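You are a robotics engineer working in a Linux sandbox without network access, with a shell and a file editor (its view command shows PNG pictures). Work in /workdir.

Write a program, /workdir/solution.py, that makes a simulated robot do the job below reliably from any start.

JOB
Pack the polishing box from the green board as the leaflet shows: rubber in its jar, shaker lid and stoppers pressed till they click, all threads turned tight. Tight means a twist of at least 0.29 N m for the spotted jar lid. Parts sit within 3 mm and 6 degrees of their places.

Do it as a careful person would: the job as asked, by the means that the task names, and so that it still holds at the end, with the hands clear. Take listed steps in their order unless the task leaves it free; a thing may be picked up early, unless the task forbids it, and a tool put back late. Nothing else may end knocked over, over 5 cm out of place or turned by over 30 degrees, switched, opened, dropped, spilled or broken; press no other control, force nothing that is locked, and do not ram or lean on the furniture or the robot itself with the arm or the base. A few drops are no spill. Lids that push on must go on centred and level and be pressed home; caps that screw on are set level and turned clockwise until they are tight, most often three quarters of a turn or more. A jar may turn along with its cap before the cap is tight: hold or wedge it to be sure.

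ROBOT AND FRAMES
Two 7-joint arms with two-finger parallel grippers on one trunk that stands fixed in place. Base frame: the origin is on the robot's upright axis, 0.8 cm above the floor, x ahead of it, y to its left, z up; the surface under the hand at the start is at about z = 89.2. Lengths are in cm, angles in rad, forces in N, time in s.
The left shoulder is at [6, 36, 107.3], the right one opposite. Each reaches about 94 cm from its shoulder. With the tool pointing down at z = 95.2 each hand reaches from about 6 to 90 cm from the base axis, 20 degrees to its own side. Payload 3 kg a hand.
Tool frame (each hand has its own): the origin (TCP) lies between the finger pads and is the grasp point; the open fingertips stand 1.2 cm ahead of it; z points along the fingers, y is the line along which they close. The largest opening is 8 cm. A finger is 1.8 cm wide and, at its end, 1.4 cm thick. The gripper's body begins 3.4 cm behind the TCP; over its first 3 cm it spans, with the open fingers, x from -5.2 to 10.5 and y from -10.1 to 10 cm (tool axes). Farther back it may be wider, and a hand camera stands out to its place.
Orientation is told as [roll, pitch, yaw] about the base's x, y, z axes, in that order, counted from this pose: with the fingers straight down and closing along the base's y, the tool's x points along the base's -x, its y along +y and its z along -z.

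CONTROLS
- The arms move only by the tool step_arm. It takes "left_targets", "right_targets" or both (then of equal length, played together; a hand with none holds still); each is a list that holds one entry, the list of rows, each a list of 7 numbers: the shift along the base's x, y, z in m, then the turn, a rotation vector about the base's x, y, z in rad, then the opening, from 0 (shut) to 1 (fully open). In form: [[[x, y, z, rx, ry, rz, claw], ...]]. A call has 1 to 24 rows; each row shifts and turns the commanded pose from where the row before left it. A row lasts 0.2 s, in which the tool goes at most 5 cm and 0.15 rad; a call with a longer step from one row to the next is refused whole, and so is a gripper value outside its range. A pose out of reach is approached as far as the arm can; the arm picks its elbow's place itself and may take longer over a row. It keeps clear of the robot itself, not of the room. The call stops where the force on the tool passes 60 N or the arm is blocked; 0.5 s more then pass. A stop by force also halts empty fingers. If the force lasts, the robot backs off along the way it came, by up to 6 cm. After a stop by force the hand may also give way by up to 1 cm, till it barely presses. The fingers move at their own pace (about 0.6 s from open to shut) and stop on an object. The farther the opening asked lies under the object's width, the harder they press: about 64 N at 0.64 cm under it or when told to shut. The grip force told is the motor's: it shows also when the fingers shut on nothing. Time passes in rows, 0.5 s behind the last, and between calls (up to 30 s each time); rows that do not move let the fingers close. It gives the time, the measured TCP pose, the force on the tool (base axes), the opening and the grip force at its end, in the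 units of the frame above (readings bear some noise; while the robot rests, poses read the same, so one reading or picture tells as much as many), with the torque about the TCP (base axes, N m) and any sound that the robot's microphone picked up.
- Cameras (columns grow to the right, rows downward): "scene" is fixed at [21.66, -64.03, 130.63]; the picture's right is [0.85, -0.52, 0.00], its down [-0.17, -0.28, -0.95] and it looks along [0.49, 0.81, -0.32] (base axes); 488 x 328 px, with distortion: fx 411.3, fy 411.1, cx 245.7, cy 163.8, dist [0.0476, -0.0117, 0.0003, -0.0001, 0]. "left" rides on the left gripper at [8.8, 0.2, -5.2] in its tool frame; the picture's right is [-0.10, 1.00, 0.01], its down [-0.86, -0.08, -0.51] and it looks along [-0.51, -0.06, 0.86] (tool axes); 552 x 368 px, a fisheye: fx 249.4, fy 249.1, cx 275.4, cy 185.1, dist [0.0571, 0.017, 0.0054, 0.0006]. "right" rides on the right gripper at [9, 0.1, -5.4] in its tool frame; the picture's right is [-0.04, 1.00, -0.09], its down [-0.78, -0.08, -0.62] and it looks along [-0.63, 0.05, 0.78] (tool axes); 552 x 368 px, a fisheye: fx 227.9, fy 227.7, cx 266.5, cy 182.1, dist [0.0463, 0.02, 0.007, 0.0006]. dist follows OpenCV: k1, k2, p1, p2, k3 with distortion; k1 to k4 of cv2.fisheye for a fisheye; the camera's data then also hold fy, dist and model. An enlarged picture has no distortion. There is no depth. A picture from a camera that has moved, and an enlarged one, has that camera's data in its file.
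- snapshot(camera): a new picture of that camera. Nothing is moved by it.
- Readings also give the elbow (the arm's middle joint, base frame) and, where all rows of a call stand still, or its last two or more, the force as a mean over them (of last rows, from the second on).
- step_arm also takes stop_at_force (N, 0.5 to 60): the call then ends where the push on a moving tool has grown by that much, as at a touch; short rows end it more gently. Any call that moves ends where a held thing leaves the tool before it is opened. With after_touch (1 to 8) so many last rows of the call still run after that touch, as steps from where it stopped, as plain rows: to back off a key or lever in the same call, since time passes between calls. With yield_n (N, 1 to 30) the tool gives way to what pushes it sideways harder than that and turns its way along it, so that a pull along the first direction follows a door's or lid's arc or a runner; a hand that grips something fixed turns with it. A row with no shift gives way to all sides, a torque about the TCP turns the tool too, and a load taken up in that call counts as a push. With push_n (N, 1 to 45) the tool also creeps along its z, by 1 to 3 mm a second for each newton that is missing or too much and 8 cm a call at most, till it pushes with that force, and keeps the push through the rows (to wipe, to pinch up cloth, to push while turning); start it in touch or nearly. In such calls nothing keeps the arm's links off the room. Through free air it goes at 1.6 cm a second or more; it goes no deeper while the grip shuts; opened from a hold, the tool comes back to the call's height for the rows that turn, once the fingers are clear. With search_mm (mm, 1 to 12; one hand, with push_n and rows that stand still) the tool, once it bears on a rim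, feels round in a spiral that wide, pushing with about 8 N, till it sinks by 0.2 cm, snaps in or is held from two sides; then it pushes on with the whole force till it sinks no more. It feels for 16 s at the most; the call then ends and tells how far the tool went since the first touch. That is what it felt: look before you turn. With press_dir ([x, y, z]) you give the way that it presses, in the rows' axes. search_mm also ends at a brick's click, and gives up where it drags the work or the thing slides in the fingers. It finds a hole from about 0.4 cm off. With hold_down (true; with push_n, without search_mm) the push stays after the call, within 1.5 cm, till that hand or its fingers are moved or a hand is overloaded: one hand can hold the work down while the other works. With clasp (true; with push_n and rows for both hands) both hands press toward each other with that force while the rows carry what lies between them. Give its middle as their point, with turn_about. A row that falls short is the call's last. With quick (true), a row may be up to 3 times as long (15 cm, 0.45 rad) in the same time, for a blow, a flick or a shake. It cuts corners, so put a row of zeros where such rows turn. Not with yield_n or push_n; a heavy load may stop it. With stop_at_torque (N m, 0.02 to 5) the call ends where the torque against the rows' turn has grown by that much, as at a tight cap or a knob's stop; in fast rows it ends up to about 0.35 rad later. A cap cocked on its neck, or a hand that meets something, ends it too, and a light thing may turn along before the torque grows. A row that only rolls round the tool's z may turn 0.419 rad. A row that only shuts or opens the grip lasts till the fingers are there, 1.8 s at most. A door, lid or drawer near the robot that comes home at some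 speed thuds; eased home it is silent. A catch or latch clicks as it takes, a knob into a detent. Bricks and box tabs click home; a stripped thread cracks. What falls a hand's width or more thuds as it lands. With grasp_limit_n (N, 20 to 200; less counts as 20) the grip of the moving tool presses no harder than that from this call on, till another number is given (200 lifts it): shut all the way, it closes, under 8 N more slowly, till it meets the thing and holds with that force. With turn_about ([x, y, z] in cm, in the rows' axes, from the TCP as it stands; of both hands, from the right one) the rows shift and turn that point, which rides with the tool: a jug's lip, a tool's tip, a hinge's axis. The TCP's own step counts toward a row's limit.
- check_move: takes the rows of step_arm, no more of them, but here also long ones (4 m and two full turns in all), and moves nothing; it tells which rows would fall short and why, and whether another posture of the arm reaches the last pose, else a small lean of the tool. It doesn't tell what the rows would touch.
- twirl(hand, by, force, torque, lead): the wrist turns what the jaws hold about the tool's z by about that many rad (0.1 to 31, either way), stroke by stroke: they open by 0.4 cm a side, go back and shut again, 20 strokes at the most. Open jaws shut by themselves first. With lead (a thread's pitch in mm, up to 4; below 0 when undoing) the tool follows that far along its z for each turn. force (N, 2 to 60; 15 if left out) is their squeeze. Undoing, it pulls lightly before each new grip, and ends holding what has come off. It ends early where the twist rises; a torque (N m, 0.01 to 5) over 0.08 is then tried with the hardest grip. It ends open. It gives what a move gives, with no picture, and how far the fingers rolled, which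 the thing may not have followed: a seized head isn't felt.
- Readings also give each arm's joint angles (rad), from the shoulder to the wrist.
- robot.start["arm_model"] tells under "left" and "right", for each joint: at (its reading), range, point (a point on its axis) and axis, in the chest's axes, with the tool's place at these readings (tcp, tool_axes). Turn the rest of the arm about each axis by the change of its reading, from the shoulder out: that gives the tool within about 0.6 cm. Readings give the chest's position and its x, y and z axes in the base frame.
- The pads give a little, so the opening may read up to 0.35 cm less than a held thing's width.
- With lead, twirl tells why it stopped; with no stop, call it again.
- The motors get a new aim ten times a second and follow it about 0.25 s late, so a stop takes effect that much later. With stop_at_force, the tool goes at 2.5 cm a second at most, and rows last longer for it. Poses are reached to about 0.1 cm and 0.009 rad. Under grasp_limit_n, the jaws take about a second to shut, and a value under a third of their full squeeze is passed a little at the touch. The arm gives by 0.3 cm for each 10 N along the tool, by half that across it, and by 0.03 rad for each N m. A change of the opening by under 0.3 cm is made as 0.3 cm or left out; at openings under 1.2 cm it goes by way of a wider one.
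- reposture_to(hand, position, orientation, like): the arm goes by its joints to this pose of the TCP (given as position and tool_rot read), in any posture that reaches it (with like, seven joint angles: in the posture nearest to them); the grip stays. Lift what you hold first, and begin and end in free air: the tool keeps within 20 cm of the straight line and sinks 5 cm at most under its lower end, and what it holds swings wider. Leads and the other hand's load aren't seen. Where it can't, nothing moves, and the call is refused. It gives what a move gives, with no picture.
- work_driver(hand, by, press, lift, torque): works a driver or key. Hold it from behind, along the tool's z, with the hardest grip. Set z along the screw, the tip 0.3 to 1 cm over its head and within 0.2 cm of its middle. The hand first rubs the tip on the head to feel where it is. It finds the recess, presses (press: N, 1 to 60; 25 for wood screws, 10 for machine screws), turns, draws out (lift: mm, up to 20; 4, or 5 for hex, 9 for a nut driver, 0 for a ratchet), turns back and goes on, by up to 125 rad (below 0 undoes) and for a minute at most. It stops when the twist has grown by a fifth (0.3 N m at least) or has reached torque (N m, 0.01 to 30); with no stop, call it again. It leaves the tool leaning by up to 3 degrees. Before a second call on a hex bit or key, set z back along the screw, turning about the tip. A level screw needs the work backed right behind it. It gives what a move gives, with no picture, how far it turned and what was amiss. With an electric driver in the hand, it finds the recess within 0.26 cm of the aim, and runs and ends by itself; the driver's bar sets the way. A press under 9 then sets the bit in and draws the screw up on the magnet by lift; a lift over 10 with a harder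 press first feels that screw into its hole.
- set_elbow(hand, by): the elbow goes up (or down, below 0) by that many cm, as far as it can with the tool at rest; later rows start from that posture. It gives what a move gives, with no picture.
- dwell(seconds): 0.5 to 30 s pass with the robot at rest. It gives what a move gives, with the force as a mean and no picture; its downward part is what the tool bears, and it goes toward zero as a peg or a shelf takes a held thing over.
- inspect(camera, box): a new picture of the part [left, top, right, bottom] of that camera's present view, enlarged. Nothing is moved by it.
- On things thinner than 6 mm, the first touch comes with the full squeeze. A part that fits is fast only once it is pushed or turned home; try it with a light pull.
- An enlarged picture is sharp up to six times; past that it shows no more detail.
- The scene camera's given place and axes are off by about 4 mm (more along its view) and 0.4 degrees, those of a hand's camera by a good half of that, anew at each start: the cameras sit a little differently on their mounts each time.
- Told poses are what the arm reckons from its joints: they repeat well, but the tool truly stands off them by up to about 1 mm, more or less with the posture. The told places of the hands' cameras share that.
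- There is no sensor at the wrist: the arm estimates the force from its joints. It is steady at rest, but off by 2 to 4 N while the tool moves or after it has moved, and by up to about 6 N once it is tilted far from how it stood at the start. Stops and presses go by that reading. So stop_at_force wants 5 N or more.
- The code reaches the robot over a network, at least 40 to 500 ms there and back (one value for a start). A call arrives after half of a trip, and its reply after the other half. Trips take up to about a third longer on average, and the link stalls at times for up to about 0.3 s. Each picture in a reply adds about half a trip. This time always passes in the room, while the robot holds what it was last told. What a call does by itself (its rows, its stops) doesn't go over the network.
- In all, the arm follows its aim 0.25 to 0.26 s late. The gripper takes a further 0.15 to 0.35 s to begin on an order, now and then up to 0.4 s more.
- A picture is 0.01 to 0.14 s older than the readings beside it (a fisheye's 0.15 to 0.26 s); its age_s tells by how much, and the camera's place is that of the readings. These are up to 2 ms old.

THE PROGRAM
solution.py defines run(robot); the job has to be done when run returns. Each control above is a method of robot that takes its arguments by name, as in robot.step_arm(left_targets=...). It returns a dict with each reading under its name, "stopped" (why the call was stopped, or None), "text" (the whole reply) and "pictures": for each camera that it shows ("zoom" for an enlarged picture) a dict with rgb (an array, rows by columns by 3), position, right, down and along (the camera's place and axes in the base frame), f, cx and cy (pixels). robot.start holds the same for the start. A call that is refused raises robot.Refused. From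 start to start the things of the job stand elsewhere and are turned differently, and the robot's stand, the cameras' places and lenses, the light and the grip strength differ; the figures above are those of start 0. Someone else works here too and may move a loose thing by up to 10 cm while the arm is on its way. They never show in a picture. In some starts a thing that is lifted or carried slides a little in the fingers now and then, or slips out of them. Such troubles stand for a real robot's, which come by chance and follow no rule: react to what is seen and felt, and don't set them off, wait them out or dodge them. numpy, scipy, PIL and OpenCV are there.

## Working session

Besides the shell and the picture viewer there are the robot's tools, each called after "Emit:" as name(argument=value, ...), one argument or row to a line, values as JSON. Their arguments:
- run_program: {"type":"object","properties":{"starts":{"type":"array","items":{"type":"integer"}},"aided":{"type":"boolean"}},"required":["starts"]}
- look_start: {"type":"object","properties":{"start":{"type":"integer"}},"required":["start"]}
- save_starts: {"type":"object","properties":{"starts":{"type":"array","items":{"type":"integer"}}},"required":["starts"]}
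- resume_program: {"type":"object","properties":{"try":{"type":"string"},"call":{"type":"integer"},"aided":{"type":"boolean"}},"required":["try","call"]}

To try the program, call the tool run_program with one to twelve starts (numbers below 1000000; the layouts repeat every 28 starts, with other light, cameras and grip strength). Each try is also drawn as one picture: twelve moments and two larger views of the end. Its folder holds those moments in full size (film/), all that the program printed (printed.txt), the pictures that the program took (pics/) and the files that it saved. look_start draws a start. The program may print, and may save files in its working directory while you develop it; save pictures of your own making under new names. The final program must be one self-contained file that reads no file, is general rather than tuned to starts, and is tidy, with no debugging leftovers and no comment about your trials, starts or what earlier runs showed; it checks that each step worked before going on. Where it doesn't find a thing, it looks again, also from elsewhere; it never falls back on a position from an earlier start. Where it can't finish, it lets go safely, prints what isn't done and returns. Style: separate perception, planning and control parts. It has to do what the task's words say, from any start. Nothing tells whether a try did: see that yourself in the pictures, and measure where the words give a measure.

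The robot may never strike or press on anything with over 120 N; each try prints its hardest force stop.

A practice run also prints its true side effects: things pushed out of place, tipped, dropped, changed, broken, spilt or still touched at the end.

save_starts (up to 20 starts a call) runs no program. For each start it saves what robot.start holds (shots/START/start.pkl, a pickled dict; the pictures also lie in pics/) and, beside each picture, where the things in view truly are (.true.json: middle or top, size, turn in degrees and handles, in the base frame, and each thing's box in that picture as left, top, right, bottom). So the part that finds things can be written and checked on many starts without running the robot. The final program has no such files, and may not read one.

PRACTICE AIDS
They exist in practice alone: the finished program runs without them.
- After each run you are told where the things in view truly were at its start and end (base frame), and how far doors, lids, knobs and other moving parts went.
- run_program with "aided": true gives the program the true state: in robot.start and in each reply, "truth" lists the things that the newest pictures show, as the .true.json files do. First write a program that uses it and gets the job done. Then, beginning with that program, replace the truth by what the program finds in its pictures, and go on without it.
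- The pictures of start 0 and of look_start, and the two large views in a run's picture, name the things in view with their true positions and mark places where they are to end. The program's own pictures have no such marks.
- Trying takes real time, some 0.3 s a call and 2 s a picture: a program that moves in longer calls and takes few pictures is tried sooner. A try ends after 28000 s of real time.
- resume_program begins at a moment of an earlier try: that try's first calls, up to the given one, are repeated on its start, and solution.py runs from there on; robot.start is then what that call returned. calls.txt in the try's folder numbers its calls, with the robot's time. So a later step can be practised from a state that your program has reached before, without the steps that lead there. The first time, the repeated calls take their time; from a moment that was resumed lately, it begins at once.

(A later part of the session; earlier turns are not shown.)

```bash
cd /workdir && wc -l src/* && cp -r src bak/src4 && cat src/00_head.py src/10_geometry.py src/20_shapes.py src/24_hand.py src/25_kit.py src/28_scene.py
```

```text
    16 src/00_head.py
   101 src/10_geometry.py
   181 src/20_shapes.py
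    46 src/24_hand.py
   211 src/25_kit.py
    77 src/28_scene.py
   132 src/30_view.py
   136 src/35_box.py
   288 src/40_parts.py
    35 src/45_clutter.py
    97 src/50_arm.py
    66 src/55_relief.py
   262 src/58_plan.py
    75 src/60_route.py
   185 src/70_hand.py
   106 src/72_lookout.py
   149 src/74_handler.py
    99 src/76_finish.py
    85 src/78_job.py
  2347 total
"""Packs the polishing box in the order that its leaflet shows.

The file has five parts: geometry, the shapes of the kit, perception, planning and control.
Lengths are in cm, angles in rad, forces in N.
"""
import itertools
import re
from dataclasses import dataclass, replace
from functools import cache, cached_property

import cv2
import numpy as np
from scipy import ndimage, optimize
from scipy.spatial import KDTree
from scipy.spatial.transform import Rotation


# ======================================================================================
# Geometry
# ======================================================================================

X, Y, Z = np.eye(3)


def norm(v):
    return np.sqrt(np.einsum("...i,...i", v, v))


def unit(v):
    v = np.asarray(v, float)
    return v / np.maximum(norm(v), 1e-9)[..., None]


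def turn(rotvec):
    return cv2.Rodrigues(np.asarray(rotvec, float))[0]


def rotvec_of(matrix):
    return Rotation.from_matrix(matrix).as_rotvec()


def wrap(angle):
    return (angle + np.pi) % (2 * np.pi) - np.pi


def heading_of(v):
    return np.arctan2(v[..., 1], v[..., 0])


def level(angle):
    """The horizontal unit vector with this heading."""
    return np.stack([np.cos(angle), np.sin(angle), np.zeros_like(angle, float)], -1)


def angle_between(a, b):
    return np.arccos(np.clip(np.sum(unit(a) * unit(b), -1), -1, 1))


def shortest_turn(a, b):
    """The smallest rotation that takes direction a to direction b."""
    axis = np.cross(a, b)
    if norm(axis) < 1e-8:
        axis = np.cross(a, X if abs(a[0]) < 0.9 else Y)
    return turn(unit(axis) * angle_between(a, b))


def steps(low, high, spacing):
    """Evenly spread values from low to high, at most spacing apart."""
    return np.linspace(low, high, int(np.ceil(abs(high - low) / spacing - 1e-9)) + 1)


def grid(*axes):
    return np.stack(np.meshgrid(*axes, indexing="ij"), -1).reshape(-1, len(axes)).astype(float)


def disc(radius):
    """A round kernel with this radius in cells."""
    span = np.arange(-int(radius + 0.4), int(radius + 0.4) + 1)
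    return (np.hypot(*np.meshgrid(span, span)) <= radius + 0.4).astype(np.uint8)


class Pose:
    """A rigid frame: its origin p and its axes, the columns of R."""

    def __init__(self, p=(0, 0, 0), R=None):
        self.p = np.array(p, float)
        self.R = np.eye(3) if R is None else np.array(R, float)

    def __mul__(self, other):
        return Pose(self.p + self.R @ other.p, self.R @ other.R)

    @property
    def axis(self):
        return self.R[:, 2]

    def inverse(self):
        return Pose(-self.R.T @ self.p, self.R.T)

    def apply(self, points):
        return np.asarray(points) @ self.R.T + self.p

    def local(self, points):
        return (np.asarray(points) - self.p) @ self.R

    def shifted(self, shift):
        return Pose(self.p + shift, self.R)

    def turned(self, matrix, about=None):
        about = self.p if about is None else about
        return Pose(about + matrix @ (self.p - about), matrix @ self.R)

    def is_near(self, other, distance, angle):
        return norm(other.p - self.p) <= distance and norm(rotvec_of(other.R @ self.R.T)) <= angle

    def toward(self, other, share):
        return Pose(self.p + share * (other.p - self.p), turn(share * rotvec_of(other.R @ self.R.T)) @ self.R)


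# ======================================================================================
# Shapes
# ======================================================================================

class Shape:
    """A solid in its own frame.

    skin, normals and paints sample its surface; outline(eye) gives the points and tangents
    of the edges seen from there; contains(points) tells which points lie inside.
    """

    def hides(self, points, eye):
        """Which of the points this solid hides from the eye."""
        rays = unit(eye - points)
        middle = -np.sum(points * rays, -1)
        half = np.sqrt(np.maximum(self.reach ** 2 - np.sum(points ** 2, -1) + middle ** 2, 0))
        near, far = np.maximum(middle - half, 0.12), np.minimum(middle + half, norm(eye - points))
        hidden = far > near
        if hidden.any():
            depths = near[hidden, None] + (far - near)[hidden, None] * (np.arange(24) / 23) ** 1.5
            hidden[hidden] = self.contains(points[hidden, None] + depths[..., None] * rays[hidden, None]).any(1)
        return hidden

    def lift(self, axes):
        """How far the origin lies above the lowest point when the solid has these axes."""
        return -(self.skin @ axes[2]).min()

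    @cached_property
    def dabs(self):
        """An even choice of some two hundred painted points of the skin."""
        painted = np.flatnonzero(self.paints != "")
        return painted[(np.arange(200) * 0.618034 % 1 * len(painted)).astype(int)]


class Lathe(Shape):
    """A solid of revolution about z, with its origin at half its height.

    The profile runs from the middle of the foot to the middle of the top. Each row gives a
    radius, a height, the paint of the stretch that ends there, and whether that ring shows
    as a line.
    """

    def __init__(self, profile, height=None):
        rz = np.array([row[:2] for row in profile], float)
        self.height, self.radius = height or rz[:, 1].max(), rz[:, 0].max()
        self.symmetries = np.array([turn(angle * Z) for angle in np.radians(np.arange(0, 360, 10))])
        self.rz = rz = rz - [0, self.height / 2]
        self.reach = norm(rz).max()
        self.lined = np.array([len(row) > 3 for row in profile])
        self.slopes = unit(np.diff(rz, axis=0)[:, ::-1] * [1, -1])
        skin, normals, paints = [], [], []
        for a, b, slope, row in zip(rz, rz[1:], self.slopes, profile[1:]):
            for share in steps(0, 1, min(0.16 / norm(b - a), 0.5))[1:]:
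                r, z = a + share * (b - a)
                ring = level(steps(0, 2 * np.pi, 0.16 / max(r, 0.1))[1:])
                skin.append(r * ring + z * Z)
                normals.append(slope[0] * ring + slope[1] * Z)
                paints += [row[2] if share < 1 else ""] * len(ring)
        self.skin, self.normals, self.paints = np.vstack(skin), np.vstack(normals), np.array(paints)
        section = np.zeros((int(self.height * 50) + 9, int(self.radius * 50) + 5), np.uint8)
        cv2.fillPoly(section, [np.round((rz + [0, self.height / 2]) * 50 + [0, 4]).astype(np.int32)], 1)
        self.section = cv2.erode(section, np.ones((5, 5))).astype(bool)

    def aligned(self, axes, like):
        """Of the axes that give the same solid as these, those nearest to like."""
        return shortest_turn(like[:, 2], axes[:, 2]) @ like

    def contains(self, points):
        rows, columns = self.section.shape
        r = np.minimum(np.hypot(points[..., 0], points[..., 1]) * 50 + 0.5, columns - 1)
        z = np.clip((points[..., 2] + self.height / 2) * 50 + 4.5, 0, rows - 1)
        return self.section[z.astype(int), r.astype(int)]

    @cache
    def rings(self, spacing):
        """Points round every ring of the profile: the ring's number, the point and its tangent."""
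        angles = [steps(0, 2 * np.pi, spacing / r)[1:] for r in self.rz[1:-1, 0]]
        ring, angles = np.repeat(np.arange(len(angles)) + 1, list(map(len, angles))), np.concatenate(angles)
        return ring, self.rz[ring, :1] * level(angles) + self.rz[ring, 1:] * Z, level(angles + np.pi / 2)

    @cache
    def flanks(self, spacing):
        """Points along every stretch of the profile: the stretch's number, the point and its tangent."""
        lines = [line_points(a, b, spacing) for a, b in zip(self.rz, self.rz[1:])]
        return np.repeat(np.arange(len(lines)), [len(line) for line, _ in lines]), *joined(lines)

    def outline(self, eye, spacing):
        swing = self.slopes[:, 0] * np.hypot(eye[0], eye[1])
        bias = self.slopes[:, 1] * eye[2] - np.sum(self.slopes * self.rz[:-1], 1)
        ring, points, tangents = self.rings(spacing)
        cosines = tangents @ level(heading_of(eye) + np.pi / 2)
        before, after = (swing[k] * cosines + bias[k] > 0 for k in (ring - 1, ring))
        shown = np.where(self.lined[ring], before | after, before ^ after)
        edges = [(points[shown], tangents[shown])]
        grazed = (abs(bias) < abs(swing))[self.flanks(spacing)[0]]
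        stretch, *flank = (values[grazed] for values in self.flanks(spacing))
        for side in (-1, 1):
            radial = level(heading_of(eye) + side * np.arccos(-bias[stretch] / swing[stretch]))
            edges.append([rz[:, :1] * radial + rz[:, 1:] * Z for rz in flank])
        points, tangents = joined(edges)
        seen = ~self.hides(points, eye)
        return points[seen], tangents[seen]


class Brick(Shape):
    """A cuboid with bevelled edges."""

    def __init__(self, size, bevel=0.0, paint=""):
        self.half, self.bevel = np.array(size) / 2, bevel
        self.height, self.radius, self.reach = size[2], norm(self.half[:2]), norm(self.half)
        self.symmetries = Rotation.create_group("D4" if size[0] == size[1] else "D2").as_matrix()
        skin, normals, paints = [], [], []
        for k, side in itertools.product(range(3), (-1, 1)):
            face = grid(*[[side * h] if i == k else steps(bevel - h, h - bevel, 0.16)
                          for i, h in enumerate(self.half)])
            skin.append(face)
            normals.append(np.tile(side * np.eye(3)[k], (len(face), 1)))
            paints += [paint] * len(face)
        self.skin, self.normals, self.paints = np.vstack(skin), np.vstack(normals), np.array(paints)

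    def aligned(self, axes, like):
        return max(axes @ self.symmetries, key=lambda other: np.sum(other * like))

    def contains(self, points):
        return (abs(points) < self.half - self.bevel / 2).all(-1)

    def outline(self, eye, spacing):
        corners = np.vstack([grid(*[(-h, h) for h in self.half - self.bevel * (1 - e)]) for e in np.eye(3)])
        seen = (corners - eye) @ shortest_turn(Z, -eye)
        rim = corners[cv2.convexHull((1000 * seen[:, :2] / seen[:, 2:]).astype(np.float32), returnPoints=False)[:, 0]]
        return polygon_points(rim, spacing)


class Easel(Shape):
    """A leaning sheet with its stand, with its origin in the middle of the sheet."""

    def __init__(self, width, setback, height, depth):
        self.half, self.back = np.array([width, setback, height]) / 2, depth - setback / 2
        self.reach = norm(self.half + (depth - setback) * Y)
        self.corners = self.half * [[-1, -1, -1], [1, -1, -1], [1, 1, 1], [-1, 1, 1]]
        self.skin = grid(steps(-width / 2, width / 2, 0.2), steps(-setback / 2, self.back, 0.2), [0])
        self.skin[:, 2] = np.minimum(self.skin[:, 1] / self.half[1], 1) * self.half[2]

    def contains(self, points):
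        x, y, z = np.moveaxis(points / self.half, -1, 0)
        return (abs(x) < 1.02) & (points[..., 1] < self.back) & (z < np.minimum(y, 1) + 0.05) & (z > -1)


def line_points(a, b, spacing):
    """Points along a straight edge, and their tangents."""
    a, b = np.asarray(a, float), np.asarray(b, float)
    count = int(norm(b - a) / spacing + 0.5)
    return a + ((np.arange(count) + 0.5) / max(count, 1))[:, None] * (b - a), np.tile(unit(b - a), (count, 1))


def polygon_points(corners, spacing):
    return joined(line_points(a, b, spacing) for a, b in zip(corners, np.roll(corners, 1, 0)))


def joined(edges):
    points, tangents = zip(*edges)
    return np.vstack(points), np.vstack(tangents)


def loop_points(centre, size, spacing):
    """Points and tangents round a level circle (one size) or rectangle (two sizes)."""
    if len(size) == 1:
        angles = steps(0, 2 * np.pi, 2 * spacing / size[0])[1:]
        return centre + size[0] / 2 * level(angles), level(angles + np.pi / 2)
    corners = centre + np.array([[1, 1, 0], [-1, 1, 0], [-1, -1, 0], [1, -1, 0]]) * [size[0] / 2, size[1] / 2, 0]
    return polygon_points(corners, spacing)


def crosses_box(points, eye, low, high):
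    """Which of the sight lines from the eye to the points pass through the box."""
    rays = points - eye
    rays = np.where(abs(rays) < 1e-9, 1e-9, rays)
    a, b = (np.asarray(low) - eye) / rays, (np.asarray(high) - eye) / rays
    return np.maximum(np.minimum(a, b).max(-1), 0) < np.minimum(np.maximum(a, b).min(-1), 1)


# The hand, as boxes in the tool's frame, and the forearm, as balls: how far each lies behind
# the wrist and toward the robot's middle, and its radius.

HANDS = ("left", "right")
DOWN = np.diag([-1.0, 1.0, -1.0])
TIP = 1.2
WIDEST = 8.0
TOUCH = 6.0
PAD_MIDDLE, PAD_HALF = 0.35, (0.9, 1.0, 0.85)
PALM = ((-2.1, -10.3, -6.0), (2.1, 10.3, -3.4))
HAND_BOXES = [
    PALM,
    ((-2.7, -10.3, -8.0), (2.7, 10.3, -6.0)),
    ((-3.2, -10.4, -11.5), (3.2, 10.4, -8.0)),
    ((-3.6, -9.0, -15.0), (3.6, 9.0, -11.5)),
    ((-4.4, -3.5, -24.0), (4.4, 3.5, -10.5)),
    ((-5.3, -2.5, -8.2), (-2.7, 2.5, -4.3)),
    ((2.7, -0.8, -9.8), (7.5, 0.8, -6.5)),
    ((7.3, -1.7, -8.3), (11.0, 1.7, -4.7)),
]
FOREARM = [(0, 0, 5), (0, 4, 5), (0, 8, 5), (5, 8, 4.2), (10, 7, 3.8), (15, 4.5, 4.3), (20, 1, 5.5), (27, 0, 5.5)]


def finger_boxes(opening):
    """Pad, slant and root of both fingers."""
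    boxes = []
    for half, inner, outer, back, front in ((0.9, 0, 1.4, -0.5, TIP), (1.0, 0.8, 2.1, -1.4, -0.5),
                                            (1.05, 1.2, 2.65, -3.4, -1.4)):
        for side in (-1, 1):
            near, far = sorted((side * (opening / 2 + inner), side * (opening / 2 + outer)))
            boxes.append(((-half, near, back), (half, far, front)))
    return boxes


def cloud_of(boxes, spacing):
    """Points on the faces of the boxes."""
    clouds = []
    for low, high in boxes:
        points = grid(*[steps(a, b, spacing) for a, b in zip(low, high)])
        clouds.append(points[(np.isclose(points, low) | np.isclose(points, high)).any(1)])
    return np.vstack(clouds)


FINGER_CLOUD = np.vstack([cloud_of([box], 0.3 if box[1][2] > 0 else 0.55) for box in finger_boxes(0)[1::2]])
BODY_CLOUD = np.vstack([cloud_of([box], 0.8 if box[1][2] > -7 else 1.5) for box in HAND_BOXES])


# The box and the board. Places are given in the box's frame: the origin lies under its
# middle on the board, x runs along the row of bottles toward the brush, y from the front
# to that row. The board's frame is the box's as it stands at first.

BOARD_HEIGHT = 91.0
TABLE, DECK, CRUISE = -1.2, 4.6, 13.0
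BOX_SIZE = (24.2, 16.6, 5.0)
BAIZE_SIZE = (56.4, 24.4)
LEAFLET = Easel(42.0, 15.1, 26.5, 19.3)


@dataclass(eq=False)
class Level:
    """A level circle (one size) or rectangle (two sizes) at some height, sunk below rim if a hole."""
    centre: tuple
    size: tuple
    height: float
    rim: float = DECK

    def covers(self, places):
        if len(self.size) == 1:
            return norm(places - self.centre) < self.size[0] / 2
        return (abs(places - self.centre) < np.divide(self.size, 2)).all(-1)

    def edge(self, height, spacing):
        return loop_points(np.array([*self.centre, height]), self.size, spacing)


BOARD, BAIZE = Level((0.0, 0.2), (58.0, 26.0), 0.0, TABLE), Level((0.0, 0.2), BAIZE_SIZE, 0.0, 0.0)
RACKS = [Level((19.5, -8.8), (12.0, 3.2), 1.4, 0.0), Level((-25.5, -8.8), (3.6, 3.6), 2.6, 0.0)]
WALLS, INSET = Level((0.0, 0.0), BOX_SIZE[:2], BOX_SIZE[2], 0.0), Level((0.0, 0.0), (22.6, 15.0), DECK, BOX_SIZE[2])
TERRACES = [BOARD, BAIZE, *RACKS, WALLS, INSET]
RACK_HOLES = [Level((x, -8.8), (1.2,), 0.4, 1.4) for x in (15.5, 19.5, 23.5)] + [Level((-25.5, -8.8), (1.05,), 0.1, 2.6)]
POCKETS = {
    "polish bottle": Level((-7.8, 4.4), (4.76,), 1.2),
    "spirit bottle": Level((-0.5, 4.4), (4.16,), 1.2),
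    "oil bottle": Level((6.2, 4.4), (3.56,), 1.2),
    "brush": Level((10.2, 4.8), (1.0,), 1.25),
    "shellac stick": Level((10.2, 0.4), (1.44, 1.44), 1.6),
    "jar": Level((-7.2, -3.8), (5.96,), 2.2),
    "shaker": Level((-0.3, -4.2), (3.66,), 2.6),
    "cork block": Level((7.2, -4.4), (6.76, 2.76), 2.4),
}
HOLES = [*RACK_HOLES, *POCKETS.values()]
OF_BOX = {WALLS, INSET, *POCKETS.values()}


# The loose parts. A part's own z points up when it is packed. Paints are ranges of hue
# (degrees), saturation and brightness.

LINE = True
PAINTS = {
    "amber": ((17, 38), (0.56, 1.0), (140, 255)),
    "black": ((0, 360), (0.0, 0.15), (15, 95)),
    "blue": ((205, 245), (0.45, 1.0), (50, 255)),
    "brass": ((20, 45), (0.5, 1.0), (35, 150)),
    "bristle": ((5, 38), (0.22, 0.48), (30, 85)),
    "brown": ((5, 26), (0.48, 0.8), (55, 185)),
    "cloth": ((-20, 40), (0.1, 0.5), (10, 56)),
    "cork": ((22, 40), (0.34, 0.55), (85, 240)),
    "cream": ((10, 80), (0.04, 0.3), (140, 255)),
    "frill": ((-10, 28), (0.22, 0.6), (70, 220)),
    "handle": ((5, 26), (0.6, 1.0), (55, 220)),
    "red": ((-32, 6), (0.45, 1.0), (70, 255)),
    "spotted": ((-32, 6), (0.35, 1.0), (70, 255)),
    "tin": ((0, 360), (0.0, 0.15), (62, 255)),
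    "yellow": ((28, 56), (0.5, 1.0), (55, 255)),
}


@dataclass
class Grasp:
    """The tool's pose in a part's frame, the width between the pads and how poor the hold is."""
    tool: Pose
    width: float
    cost: float


@dataclass
class Band:
    """A stretch of even width that the pads can close on, along y, with z as its length.

    span, and the heights that the pads' middle may take, count from the part's foot. The pads
    may also stand aside by the offsets; flat is the half width of a level face.
    """
    width: float
    span: tuple
    heights: tuple
    offsets: tuple = (0.0,)
    flat: float = 0.0
    cost: float = 0.0
    frame: Pose = None


class Kind:
    """One sort of part: its solid, what shows of it, how it can lie and how it can be held."""

    def __init__(self, name, shape, bands, tilts=(0, 90), look=None, clarity=0.65, squeeze=45, soft=False):
        self.name, self.shape, self.bands, self.look, self.clarity = name, shape, bands, look or shape, clarity
        self.squeeze, self.soft = squeeze, soft
        self.rests = [turn(np.radians(tilt) * X) for tilt in tilts]

    @property
    def safe_rests(self):
        """The ways in which the part may be put down: lying, or upright if it is not slender."""
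        stands = self.shape.height < 6 * self.shape.radius
        return [rest for rest in self.rests if abs(rest[2, 2]) < 0.1 or (stands and rest[2, 2] > 0.9)]

    @cached_property
    def grasps(self):
        grasps, skin = [], self.shape.skin[::5]
        for band in self.bands:
            frame = band.frame or Pose(-self.shape.height / 2 * Z)
            face = grid(steps(-band.flat, band.flat, 0.1), [0], steps(*band.span, 0.05))
            boxes = np.array(HAND_BOXES + finger_boxes(band.width + 0.2)) + 0.07 * np.array([[-1], [1]])
            for height, offset, pitch in itertools.product(band.heights, band.offsets, np.radians(np.arange(-180, 180, 7.5))):
                axes = turn(pitch * Y) @ DOWN
                tool = Pose(height * Z + np.copysign(offset, pitch) * X - PAD_MIDDLE * axes[:, 2], axes)
                touched = face[(abs(tool.local(face) - PAD_MIDDLE * Z) < PAD_HALF).all(1)]
                contact = min(norm(np.ptp(touched, axis=0)), 1.7) if len(touched) else 0
                points = (frame * tool).local(skin)[:, None]
                if contact > 0.5 and not ((points > boxes[:, 0]) & (points < boxes[:, 1])).all(-1).any():
                    grasps.append(Grasp(frame * tool, band.width, band.cost + 0.8 / contact + 0.4 * offset))
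        return grasps


def bottle(name, r, paint):
    return Kind(name, Lathe([(0, 0), (r - 0.17, 0, paint), (r, 0.17, paint), (r, 2.4, paint), (r, 6.0, ""),
                             (r, 6.4, paint), (0.95, 8.0, paint), (0.95, 8.5, paint), (1.03, 8.6, paint),
                             (1.03, 9.8, paint), (0.58, 9.8, paint, LINE), (0.58, 8.2, ""), (0, 8.2, "")]),
                [Band(2.06, (8.6, 9.8), (9.2, 9.45)), Band(2 * r, (0.2, 6.4), (3.5, 5.6, 6.2), cost=0.2),
                 Band(2 * r, (0.2, 6.4), (1.2,), cost=1.0)])


def lid(name, r, height, paint, side, top, heights, clarity):
    return Kind(name, Lathe([(0, 0), (r - 0.2, 0, paint, LINE), (r, 0, paint), (r, height - 0.1, side),
                             (r - 0.05, height, paint, LINE), (0, height, top)]),
                [Band(2 * r, (0, height), heights)], tilts=(0, 180, 90), clarity=clarity)


JAR = Kind("jar", Lathe([(0, 0), (2.9, 0, ""), (2.9, 3.6, ""), (2.5, 5.0, ""), (2.8, 5.35, ""), (2.5, 5.5, ""),
                         (2.5, 6.8, ""), (0, 6.8, "")]),
           [Band(5.0, (5.6, 6.8), (6.6, 6.9)), Band(5.8, (0.2, 3.6), (2.8,), cost=0.5)],
           look=Lathe([(2.5, 5.3), (2.82, 5.3, "red"), (2.82, 5.4, "red"), (2.5, 5.5, "red"), (2.5, 5.25, "red"),
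                       (2.6, 5.25, "")], height=6.8))
RUBBER = Kind("rubber", Lathe([(0, 0), (1.5, 0, ""), (1.65, 1.0, ""), (1.38, 2.8, ""), (1.38, 5.4, ""), (0, 5.4, "")]),
              [Band(2.76, (3.0, 5.4), (4.5, 4.8))],
              look=Lathe([(0, 0), (1.45, 0, "cloth"), (1.62, 0.3, "cloth"), (1.65, 1.2, "cloth"), (1.45, 2.4, "cloth"),
                          (1.0, 3.9, "cloth"), (1.55, 4.8, "frill"), (1.55, 5.1, "frill"), (0, 4.9, "frill")], height=5.4),
              clarity=0.37, squeeze=25, soft=True)
JAR_LID = lid("spotted jar lid", 2.8, 1.4, "red", "red", "spotted", (1.1, 1.3, 1.5), 0.6)
SHAKER = Kind("shaker", Lathe([(0, 0), (1.75, 0, "tin"), (1.75, 0.3, ""), (1.75, 3.4, "yellow"), (1.75, 3.7, "tin"),
                               (1.57, 3.7, "tin"), (1.57, 4.3, "tin"), (1.5, 4.4, "tin"), (0, 4.4, "tin")]),
              [Band(3.5, (0, 3.7), (3.4, 3.75))], squeeze=32)
SHAKER_LID = lid("shaker lid", 1.85, 1.1, "tin", "", "tin", (1.05, 1.25, 1.42), 0.7)
STICK = Kind("shellac stick", Brick((1.3, 1.3, 6.0), 0.05, "amber"),
             [Band(1.3, (0, 6), (5.0, 5.5, 5.9), (0.0, 0.45, 0.8), 0.65), Band(1.3, (0, 6), (3.5, 4.8, 6.0), (0.95,), 0.65),
              Band(6.0, (-0.65, 0.65), (0.45, 0.95), flat=0.65, frame=Pose(R=turn(np.pi / 2 * X)))], tilts=(90, 0))
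BLOCK = Kind("cork block", Brick((6.6, 2.6, 4.4), 0.2, "cork"),
             [Band(2.6, (0.2, 4.2), (3.5, 3.8, 4.1), (0.0, 2.0), 3.1),
              Band(6.6, (0.2, 4.2), (3.8, 4.15), (0.0, 0.3), 1.1, 0.4, Pose(-2.2 * Z, turn(np.pi / 2 * Z))),
              Band(4.4, (-1.1, 1.1), (0.3,), (0.0, 2.0), 3.1, 0.4, Pose(R=turn(np.pi / 2 * X)))])
BLOCK.rests.append(turn(np.pi / 2 * Y))
POLISH = bottle("polish bottle", 2.3, "brown")
SPIRIT = bottle("spirit bottle", 2.0, "blue")
OIL = bottle("oil bottle", 1.7, "cream")
STOPPER = Kind("stopper", Lathe([(0, 0), (0.43, 0, "cork"), (0.55, 0.15, "cork"), (0.55, 1.0, "cork", LINE),
                                 (1.05, 1.0, "black", LINE), (1.05, 2.08, "black"), (0.98, 2.2, "black", LINE),
                                 (0, 2.2, "black")]),
               [Band(2.1, (1.0, 2.15), (0.75, 1.1, 1.6, 2.05, 2.3), (0.0, 0.4))], tilts=(0, 180, 90, 60), clarity=0.6)
BRUSH = Kind("brush", Lathe([(0, 0), (0.42, 0, "handle"), (0.45, 3.8, "handle"), (0.65, 5.5, "handle"),
                             (0.65, 8.3, "handle"), (0.68, 8.35, ""), (0.68, 9.5, "brass"), (0.9, 10.7, "bristle"),
                             (0.3, 12.4, "bristle"), (0, 12.4, "bristle")]),
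             [Band(1.33, (5.5, 9.5), (6.6, 7.6, 8.4, 8.85), (0.0, 0.4, 0.8))])


@dataclass(eq=False)
class Step:
    """One step of the leaflet: a part goes into a pocket, or onto the part that stands there.

    foot is the height of the part's foot above the pocket's floor, depth how far it slides
    in, and short how far above its place it may be let go.
    """
    kind: Kind
    host: Kind = None
    foot: float = 0.0
    depth: float = None
    short: float = 0.0
    finish: str = None

    def __post_init__(self):
        self.pocket = POCKETS[(self.host or self.kind).name]
        self.depth = self.depth or DECK - self.pocket.height
        self.name = self.kind.name + (f" of the {self.host.name}" if self.kind is STOPPER else "")
        self.place = Pose([*self.pocket.centre, self.pocket.height + self.foot + self.kind.shape.height / 2])


STEPS = [
    [Step(JAR)],
    [Step(RUBBER, JAR, 0.33, 6.5, 3.4)],
    [Step(JAR_LID, JAR, 6.08, 0.72, finish="screw")],
    [Step(SHAKER)],
    [Step(SHAKER_LID, SHAKER, 3.85, 0.55, 0.15, "press")],
    [Step(STICK)],
    [Step(BLOCK)],
    [Step(kind) for kind in (POLISH, SPIRIT, OIL)],
    [Step(STOPPER, kind, 9.0, 0.8, 0.25, "press") for kind in (POLISH, SPIRIT, OIL)],
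    [Step(BRUSH)],
]


@dataclass(eq=False)
class Part:
    """A part, how often it was carried, and the tool poses at which that went wrong."""
    kind: Kind
    pose: Pose = None
    packed: bool = False
    carries: int = 0
    mishaps: tuple = ()


class Scene:
    """What is known of the table: the poses of board and box, the parts, and points on other things."""

    def __init__(self):
        self.board = self.box = Pose([60, 0, BOARD_HEIGHT], turn(-np.pi / 2 * Z))
        self.parts = [Part(kind) for kind in (SPIRIT, OIL, POLISH, JAR_LID, BLOCK, STICK, SHAKER, JAR, SHAKER_LID, BRUSH,
                                              RUBBER, STOPPER, STOPPER, STOPPER)]
        self.leaflet = None
        self.clutter = np.zeros((0, 3))

    def place_box(self, box):
        """Sets box and board and, till it is seen, keeps room for the leaflet behind them."""
        self.board = self.box = box
        self.leaflet = box * Pose([0, BAIZE_SIZE[1] / 2 + LEAFLET.half[1] + 4, TABLE + LEAFLET.half[2]])

    def shift(self, board, box):
        """Moves the board with the parts that lie on it, and the box with those that are in it."""
        for part in self.others():
            if self.covers(WALLS, part.pose.p):
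                part.pose = box * self.box.inverse() * part.pose
            elif self.covers(BOARD, part.pose.p):
                part.pose = board * self.board.inverse() * part.pose
        self.board, self.box = board, box

    def is_seated(self, step, pose):
        """Whether a part at this pose sits where the step puts it; the rubber may lie anyhow in its jar."""
        place = self.box * step.place
        shift = abs(place.local(pose.p))
        if step.kind.soft:
            return norm(shift) < 2
        tilt = angle_between(step.kind.shape.aligned(pose.R, place.R)[:, 2], Z)
        return norm(shift[:2]) < 0.45 and shift[2] < 0.4 and tilt < 0.12

    def others(self, *left_out):
        return [part for part in self.parts if part.pose is not None and part not in left_out]

    def solids(self, *left_out):
        """The shapes and poses of the leaflet and the parts."""
        parts = [(part.kind.shape, part.pose) for part in self.others(*left_out)]
        return parts + [(LEAFLET, self.leaflet)] * (self.leaflet is not None)

    def frame(self, area):
        return self.box if area in OF_BOX else self.board

    def covers(self, area, points):
        return area.covers(self.frame(area).local(points)[..., :2])

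    def ground(self, points):
        """The height of the table, board or box under each point."""
        places = [frame.local(points)[..., :2] for frame in (self.board, self.box)]
        heights = np.full(places[0].shape[:-1], TABLE)
        for area in TERRACES + HOLES:
            heights[area.covers(places[area in OF_BOX])] = area.height
        return self.board.p[2] + heights

    def hides(self, points, eye, *left_out):
        """Which points the board's fittings, the leaflet or an opaque part hide from the eye."""
        hidden = np.zeros(len(points), bool)
        for area in (BOARD, *RACKS, WALLS):
            frame, centre, half = self.frame(area), np.array(area.centre), np.divide(area.size, 2)
            hidden |= crosses_box(frame.local(points), frame.local(eye), [*(centre - half), TABLE], [*(centre + half), area.height - 0.5])
        for shape, pose in self.solids(*left_out):
            if shape is not JAR.shape:
                hidden |= shape.hides(pose.local(points), pose.local(eye))
        return hidden
```

```bash
cd /workdir && cat src/70_hand.py src/72_lookout.py
```

```text
# ======================================================================================
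# Control
# ======================================================================================

class Setback(Exception):
    """A step did not go as planned; the caller looks again and retries."""


class Hand:
    """Drives one arm and its camera."""

    def __init__(self, robot, readings, name):
        self.robot, self.readings, self.name = robot, readings, name
        self.model = ArmModel(robot.start["arm_model"][name], np.array(readings["chest position"]))
        self.lens = View(robot.start["pictures"][name])
        self.mount = self.pose.inverse() * self.lens.told
        self.lens_offset = Pose()
        self.aim, self.opening = self.pose, min(self.width, WIDEST)
        self.home = Pose(self.model.shoulder + [32, 16 * self.model.side, 15], DOWN)
        self.clicked = False

    def reading(self, key):
        return np.array(self.readings[f"{self.name}_{key}"], float)

    @property
    def pose(self):
        return Pose(self.reading("position"), Rotation.from_euler("xyz", self.reading("tool_rot")).as_matrix() @ DOWN)

    @property
    def force(self):
        return self.reading("ft_force")

    @property
    def twist(self):
        return self.reading("moment")[2]

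    @property
    def width(self):
        return float(self.reading("grip_width"))

    @property
    def is_parked(self):
        return self.pose.is_near(self.home, 2, 0.2)

    @property
    def cloud(self):
        return np.vstack([BODY_CLOUD, cloud_of(finger_boxes(self.width) + finger_boxes(self.opening), 1.0)])

    def rows(self, poses):
        """The rows that lead from the commanded pose through these poses."""
        return [[*((b.p - a.p) / 100).tolist(), *rotvec_of(b.R @ a.R.T).tolist(), float(self.opening / WIDEST)]
                for a, b in zip([self.aim] + poses, poses)]

    def reaches(self, *legs):
        """Whether the arm can go along these runs of poses from where it is."""
        legs = [leg for leg in legs if leg]
        poses = [pose for leg in legs for pose in leg[::-int(np.ceil(len(leg) / (24 // len(legs))))][::-1]]
        try:
            reply = self.robot.check_move(**{f"{self.name}_targets": [self.rows(poses)]})
        except self.robot.Refused:
            return False
        return "every row is in reach" in reply["text"]

    def send(self, poses, **options):
        """Plays up to 24 poses, one a row; tells whether they ran through."""
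        reply = self.robot.step_arm(**{f"{self.name}_targets": [self.rows(poses)]}, **options)
        self.readings.update(reply)
        self.clicked |= bool(re.search(r"heard:.*(click|snap)", reply["text"]))
        self.aim = self.pose if reply["stopped"] or "push_n" in options else poses[-1]
        unloaded = norm(self.force) < 8
        if unloaded and not self.aim.is_near(self.pose, 0.35, 0.03):
            self.aim = self.pose
        return not reply["stopped"] and ("out of reach" not in reply["text"] or poses[-1].is_near(self.pose, 0.6, 0.06))

    def follow(self, poses, stride=4.0, rest=0, **options):
        """Goes through the poses, by at most stride cm a row, then rests for so many rows."""
        fine = []
        for a, b in zip([self.aim] + poses, poses):
            count = max(norm(b.p - a.p) / stride, norm(rotvec_of(b.R @ a.R.T)) / 0.148, 1)
            fine += [a.toward(b, t) for t in steps(0, 1, 1 / count)[1:]]
        fine += fine[-1:] * rest
        return all(self.send(fine[i:i + 24], **options) for i in range(0, len(fine), 24))

    def go(self, poses, stride=4.0, rest=0):
        """Goes through free air."""
        if not self.follow(poses, stride, rest):
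            raise Setback(f"the {self.name} arm stopped on its way")

    def settle(self, target, within=0.05):
        """Trims the commanded pose till the measured one lies on the target; its height matters less."""
        for gain in (1.0, 0.8, 0.6, 0.6):
            if self.pose.is_near(target, 0.2, 0.013) and norm((target.p - self.pose.p)[:2]) < within:
                return
            trimmed = self.aim.turned(target.R @ self.pose.R.T).shifted(target.p - self.pose.p)
            self.go([self.aim.toward(trimmed, gain)], 0.5, 1)

    def feel(self, shift, *contacts):
        """Goes by this shift unless it touches something, slowly where that is likely; tells how much is left."""
        way, length, start, marks = unit(shift), norm(shift), self.pose, [0.0]
        while marks[-1] < length:
            marks.append(min(marks[-1] + (0.12 if any(-0.7 < marks[-1] - at < 0.35 for at in contacts) else 0.4), length))
        self.follow([self.aim.shifted(mark * way) for mark in marks[1:]], stop_at_force=TOUCH)
        return length - (self.pose.p - start.p) @ way

    def push(self, force, rows=4, **options):
        """Pushes straight down."""
        return self.send([self.aim] * rows, push_n=force, press_dir=[0, 0, -1], **options)

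    def open(self, opening):
        self.opening = min(opening, WIDEST)
        self.send([self.aim] * 2)

    def grip(self, force):
        self.opening = 0.0
        self.send([self.aim] * 3, grasp_limit_n=force)

    def picture(self, target, radius):
        """An enlarged picture of the ball round the target."""
        camera = self.pose * self.mount
        centre, distance = self.lens.project(target, camera), norm(target - camera.p)
        half = max(self.lens.focal[0] * np.arctan(radius / distance), 46)
        centre = centre.clip(half / 2, self.lens.size - half / 2)
        low, high = np.maximum(centre - half, 0), np.minimum(centre + half, self.lens.size)
        reply = self.robot.inspect(camera=self.name, box=[int(v) for v in (*low, *high)])
        view = View(reply["pictures"]["zoom"], self.name, None, self.width, distance)
        view.tool, view.pose = view.told * self.mount.inverse(), view.told * self.lens_offset
        return view

    def wide_picture(self):
        return View(self.robot.snapshot(camera=self.name)["pictures"][self.name], self.name, self.pose, self.width)


class Body:
    """Both arms: one works while the other waits aside."""

    def __init__(self, robot, scene):
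        self.scene, readings = scene, dict(robot.start)
        self.hands = {name: Hand(robot, readings, name) for name in HANDS}
        self.arms = {name: hand.model for name, hand in self.hands.items()}

    @property
    def working(self):
        return min(self.hands.values(), key=lambda hand: hand.is_parked)

    def heard_click(self):
        """Whether something has clicked since this was last asked."""
        heard = any(hand.clicked for hand in self.hands.values())
        for hand in self.hands.values():
            hand.clicked = False
        return heard

    def airspace(self):
        """The relief that an empty hand keeps above: higher than any part, wherever that may be."""
        return Relief(self.scene, floor=CRUISE)

    def way(self, hand, end):
        return route(hand.model, self.airspace(), hand.aim, end, hand.cloud)

    def rise(self, hand):
        hand.follow(self.way(hand, hand.aim)[0], 2.0)

    def park(self, hand):
        if not hand.is_parked:
            hand.go(sum(self.way(hand, hand.home), []))

    def choose(self, name):
        """Gives this hand the table to itself."""
        for other in set(HANDS) - {name}:
            self.park(self.hands[other])
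        return self.hands[name]

    def nearest(self, point):
        return min(HANDS, key=lambda name: norm(point - self.arms[name].shoulder))

    def look(self, hand, target, radius, distance, sight, like=None):
        """Goes to where the hand sees the target about along sight, and takes a picture."""
        hand.opening, insist = 0.0, 0.25 if like is None else 2.0
        like = hand.aim.R if like is None else like
        for pose in viewpoints(hand.model, hand.mount, self.airspace(), target, distance, sight, like, insist)[:30:2]:
            legs = self.way(hand, pose)
            if hand.reaches(*legs):
                hand.go(sum(legs, []), rest=2)
                return hand.picture(target, radius)
        raise Setback(f"the {hand.name} hand finds no place to look from")


class Lookout:
    """Carries the cameras about and keeps the scene up to date."""

    OUTSKIRTS = [(-26, 2), (26, -2), (0, -16), (36, -20), (-36, -16), (38, 18), (-34, 20), (0, 4)]

    def __init__(self, body, scene):
        self.body, self.scene = body, scene

    def survey(self, pictures):
        """Finds the box, how the cameras sit, the leaflet, the parts and what else stands about."""
        scene, areas = self.scene, []
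        first = self.spot_box([View(picture) for picture in pictures.values()])
        self.feel_deck(first)
        for name in sorted(HANDS, key=lambda name: name != first.name):
            hand = self.body.choose(name)
            views = [self.view_box(hand, *angle) for angle in ((1.1, 33), (-0.2, 26), (-1.5, 30), (-2.8, 34))]
            hand.lens_offset, box = calibrate(views, scene.box)
            scene.place_box(box)
            areas.append(self.view_area(scene.box.apply([-26 * hand.model.side, 2 * hand.model.side, 0]), name))
        views = sum(areas, [])
        scene.leaflet = find_leaflet(views, scene.leaflet) or scene.leaflet
        doubtful = []
        for part in scene.parts:
            score, pose = Finder(scene, part, views).search()
            part.pose = pose if score > FAINT else None
            doubtful += [part] * bool(score < SURE)
        for part in doubtful:
            self.locate(part)
        scene.clutter = np.vstack([find_clutter(scene, views) for views in areas])

    def spot_box(self, wide):
        """Finds the box roughly, from other places too if need be; gives the hand that saw it."""
        for name, across in ((None, 0), ("right", -10), ("left", 10), ("right", -40), ("left", 40)):
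            if name:
                hand = self.body.choose(name)
                hand.go(sum(self.body.way(hand, Pose([50, across, 130], DOWN)), []), rest=2)
                wide.append(hand.wide_picture())
            guess = find_baize(wide, BOARD_HEIGHT)
            if guess:
                self.scene.place_box(guess)
                hand = self.body.choose(self.body.nearest(guess.p))
                box = find_box(self.view_box(hand, -0.2, 33), guess)
                if box:
                    self.scene.place_box(box)
                    return hand
        raise Setback("the box was not found")

    def feel_deck(self, hand):
        """Finds the box's height by touching its deck."""
        box = self.scene.box
        spot = box.apply([-2 * hand.model.side, 0, DECK + TIP + 2])
        hand.go(sum(self.body.way(hand, Pose(spot, tool_axes(0 * Z, heading_of(spot - hand.model.shoulder)))), []), rest=1)
        if hand.feel(-4 * Z, 1.2, 2, 2.8) < 0.3:
            raise Setback("the deck of the box was not felt")
        self.scene.place_box(Pose([*box.p[:2], hand.pose.p[2] - TIP - DECK], box.R))

    def view_box(self, hand, spin, distance):
        middle = self.scene.box.apply(DECK * Z)
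        heading = heading_of(middle - hand.model.shoulder)
        axes = tool_axes(-0.15 * level(heading + np.pi / 2), heading + hand.model.side * spin)
        return self.body.look(hand, middle, 14, distance, axes @ GAZE, axes)

    def follow_box(self):
        """Finds box and board anew after they may have been pushed."""
        scene, hand = self.scene, self.body.working
        for spin in (-0.2, 1.1, -1.5):
            box = track_frame(scene, scene.box, box_edges(scene, 0.15), self.view_box(hand, spin, 33))
            board = track_frame(scene, scene.board, board_edges(0.15), hand.picture(scene.board.p, 34))
            if box and board:
                return scene.shift(board, box)
        raise Setback("the box was lost from sight")

    def view_area(self, middle, name=None, radius=23, distance=42):
        """Three views of an area from different directions."""
        hand = self.body.choose(name or self.body.nearest(middle))
        sights = np.array([[0, 0, -1], [0.42, 0.25, -1], [-0.2, 0.5, -1]]) * [hand.model.side, 1, 1]
        return [self.body.look(hand, middle, radius, distance, self.scene.board.R @ sight) for sight in sights]

    def examine(self, part, place):
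        """Looks for the part closely at this place; tells whether it is there."""
        score, pose = Finder(self.scene, part, self.view_area(place, None, 13, 30)).search()
        part.pose = pose if score > LIKELY else None
        return part.pose is not None

    def locate(self, part):
        """Finds the part anew: where it was last, round there, then all over the table."""
        last = [] if part.pose is None else [np.r_[part.pose.p[:2], self.scene.ground(part.pose.p[None]) + 1]]
        if any(self.examine(part, place) for place in last):
            return
        for middle in last + [self.scene.board.apply([*place, 0]) for place in self.OUTSKIRTS]:
            score, pose = Finder(self.scene, part, self.view_area(middle)).search()
            if score > FAINT and self.examine(part, pose.p):
                return
        raise Setback(f"the {part.kind.name} was not found")

    def confirm(self, part, depth):
        """Checks by eye that a part that was felt to go into its seat, by depth, is there; else finds where it is."""
        hand = self.body.working
        if Finder(self.scene, part, [hand.picture(part.pose.p, 8)], True).shows_down(depth):
            return
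        views = self.view_area(part.pose.p, hand.name, 13, 30)
        if not Finder(self.scene, part, views, True).shows_down(depth):
            score, pose = Finder(self.scene, part, views).search()
            part.pose = pose if score > LIKELY else part.pose
```

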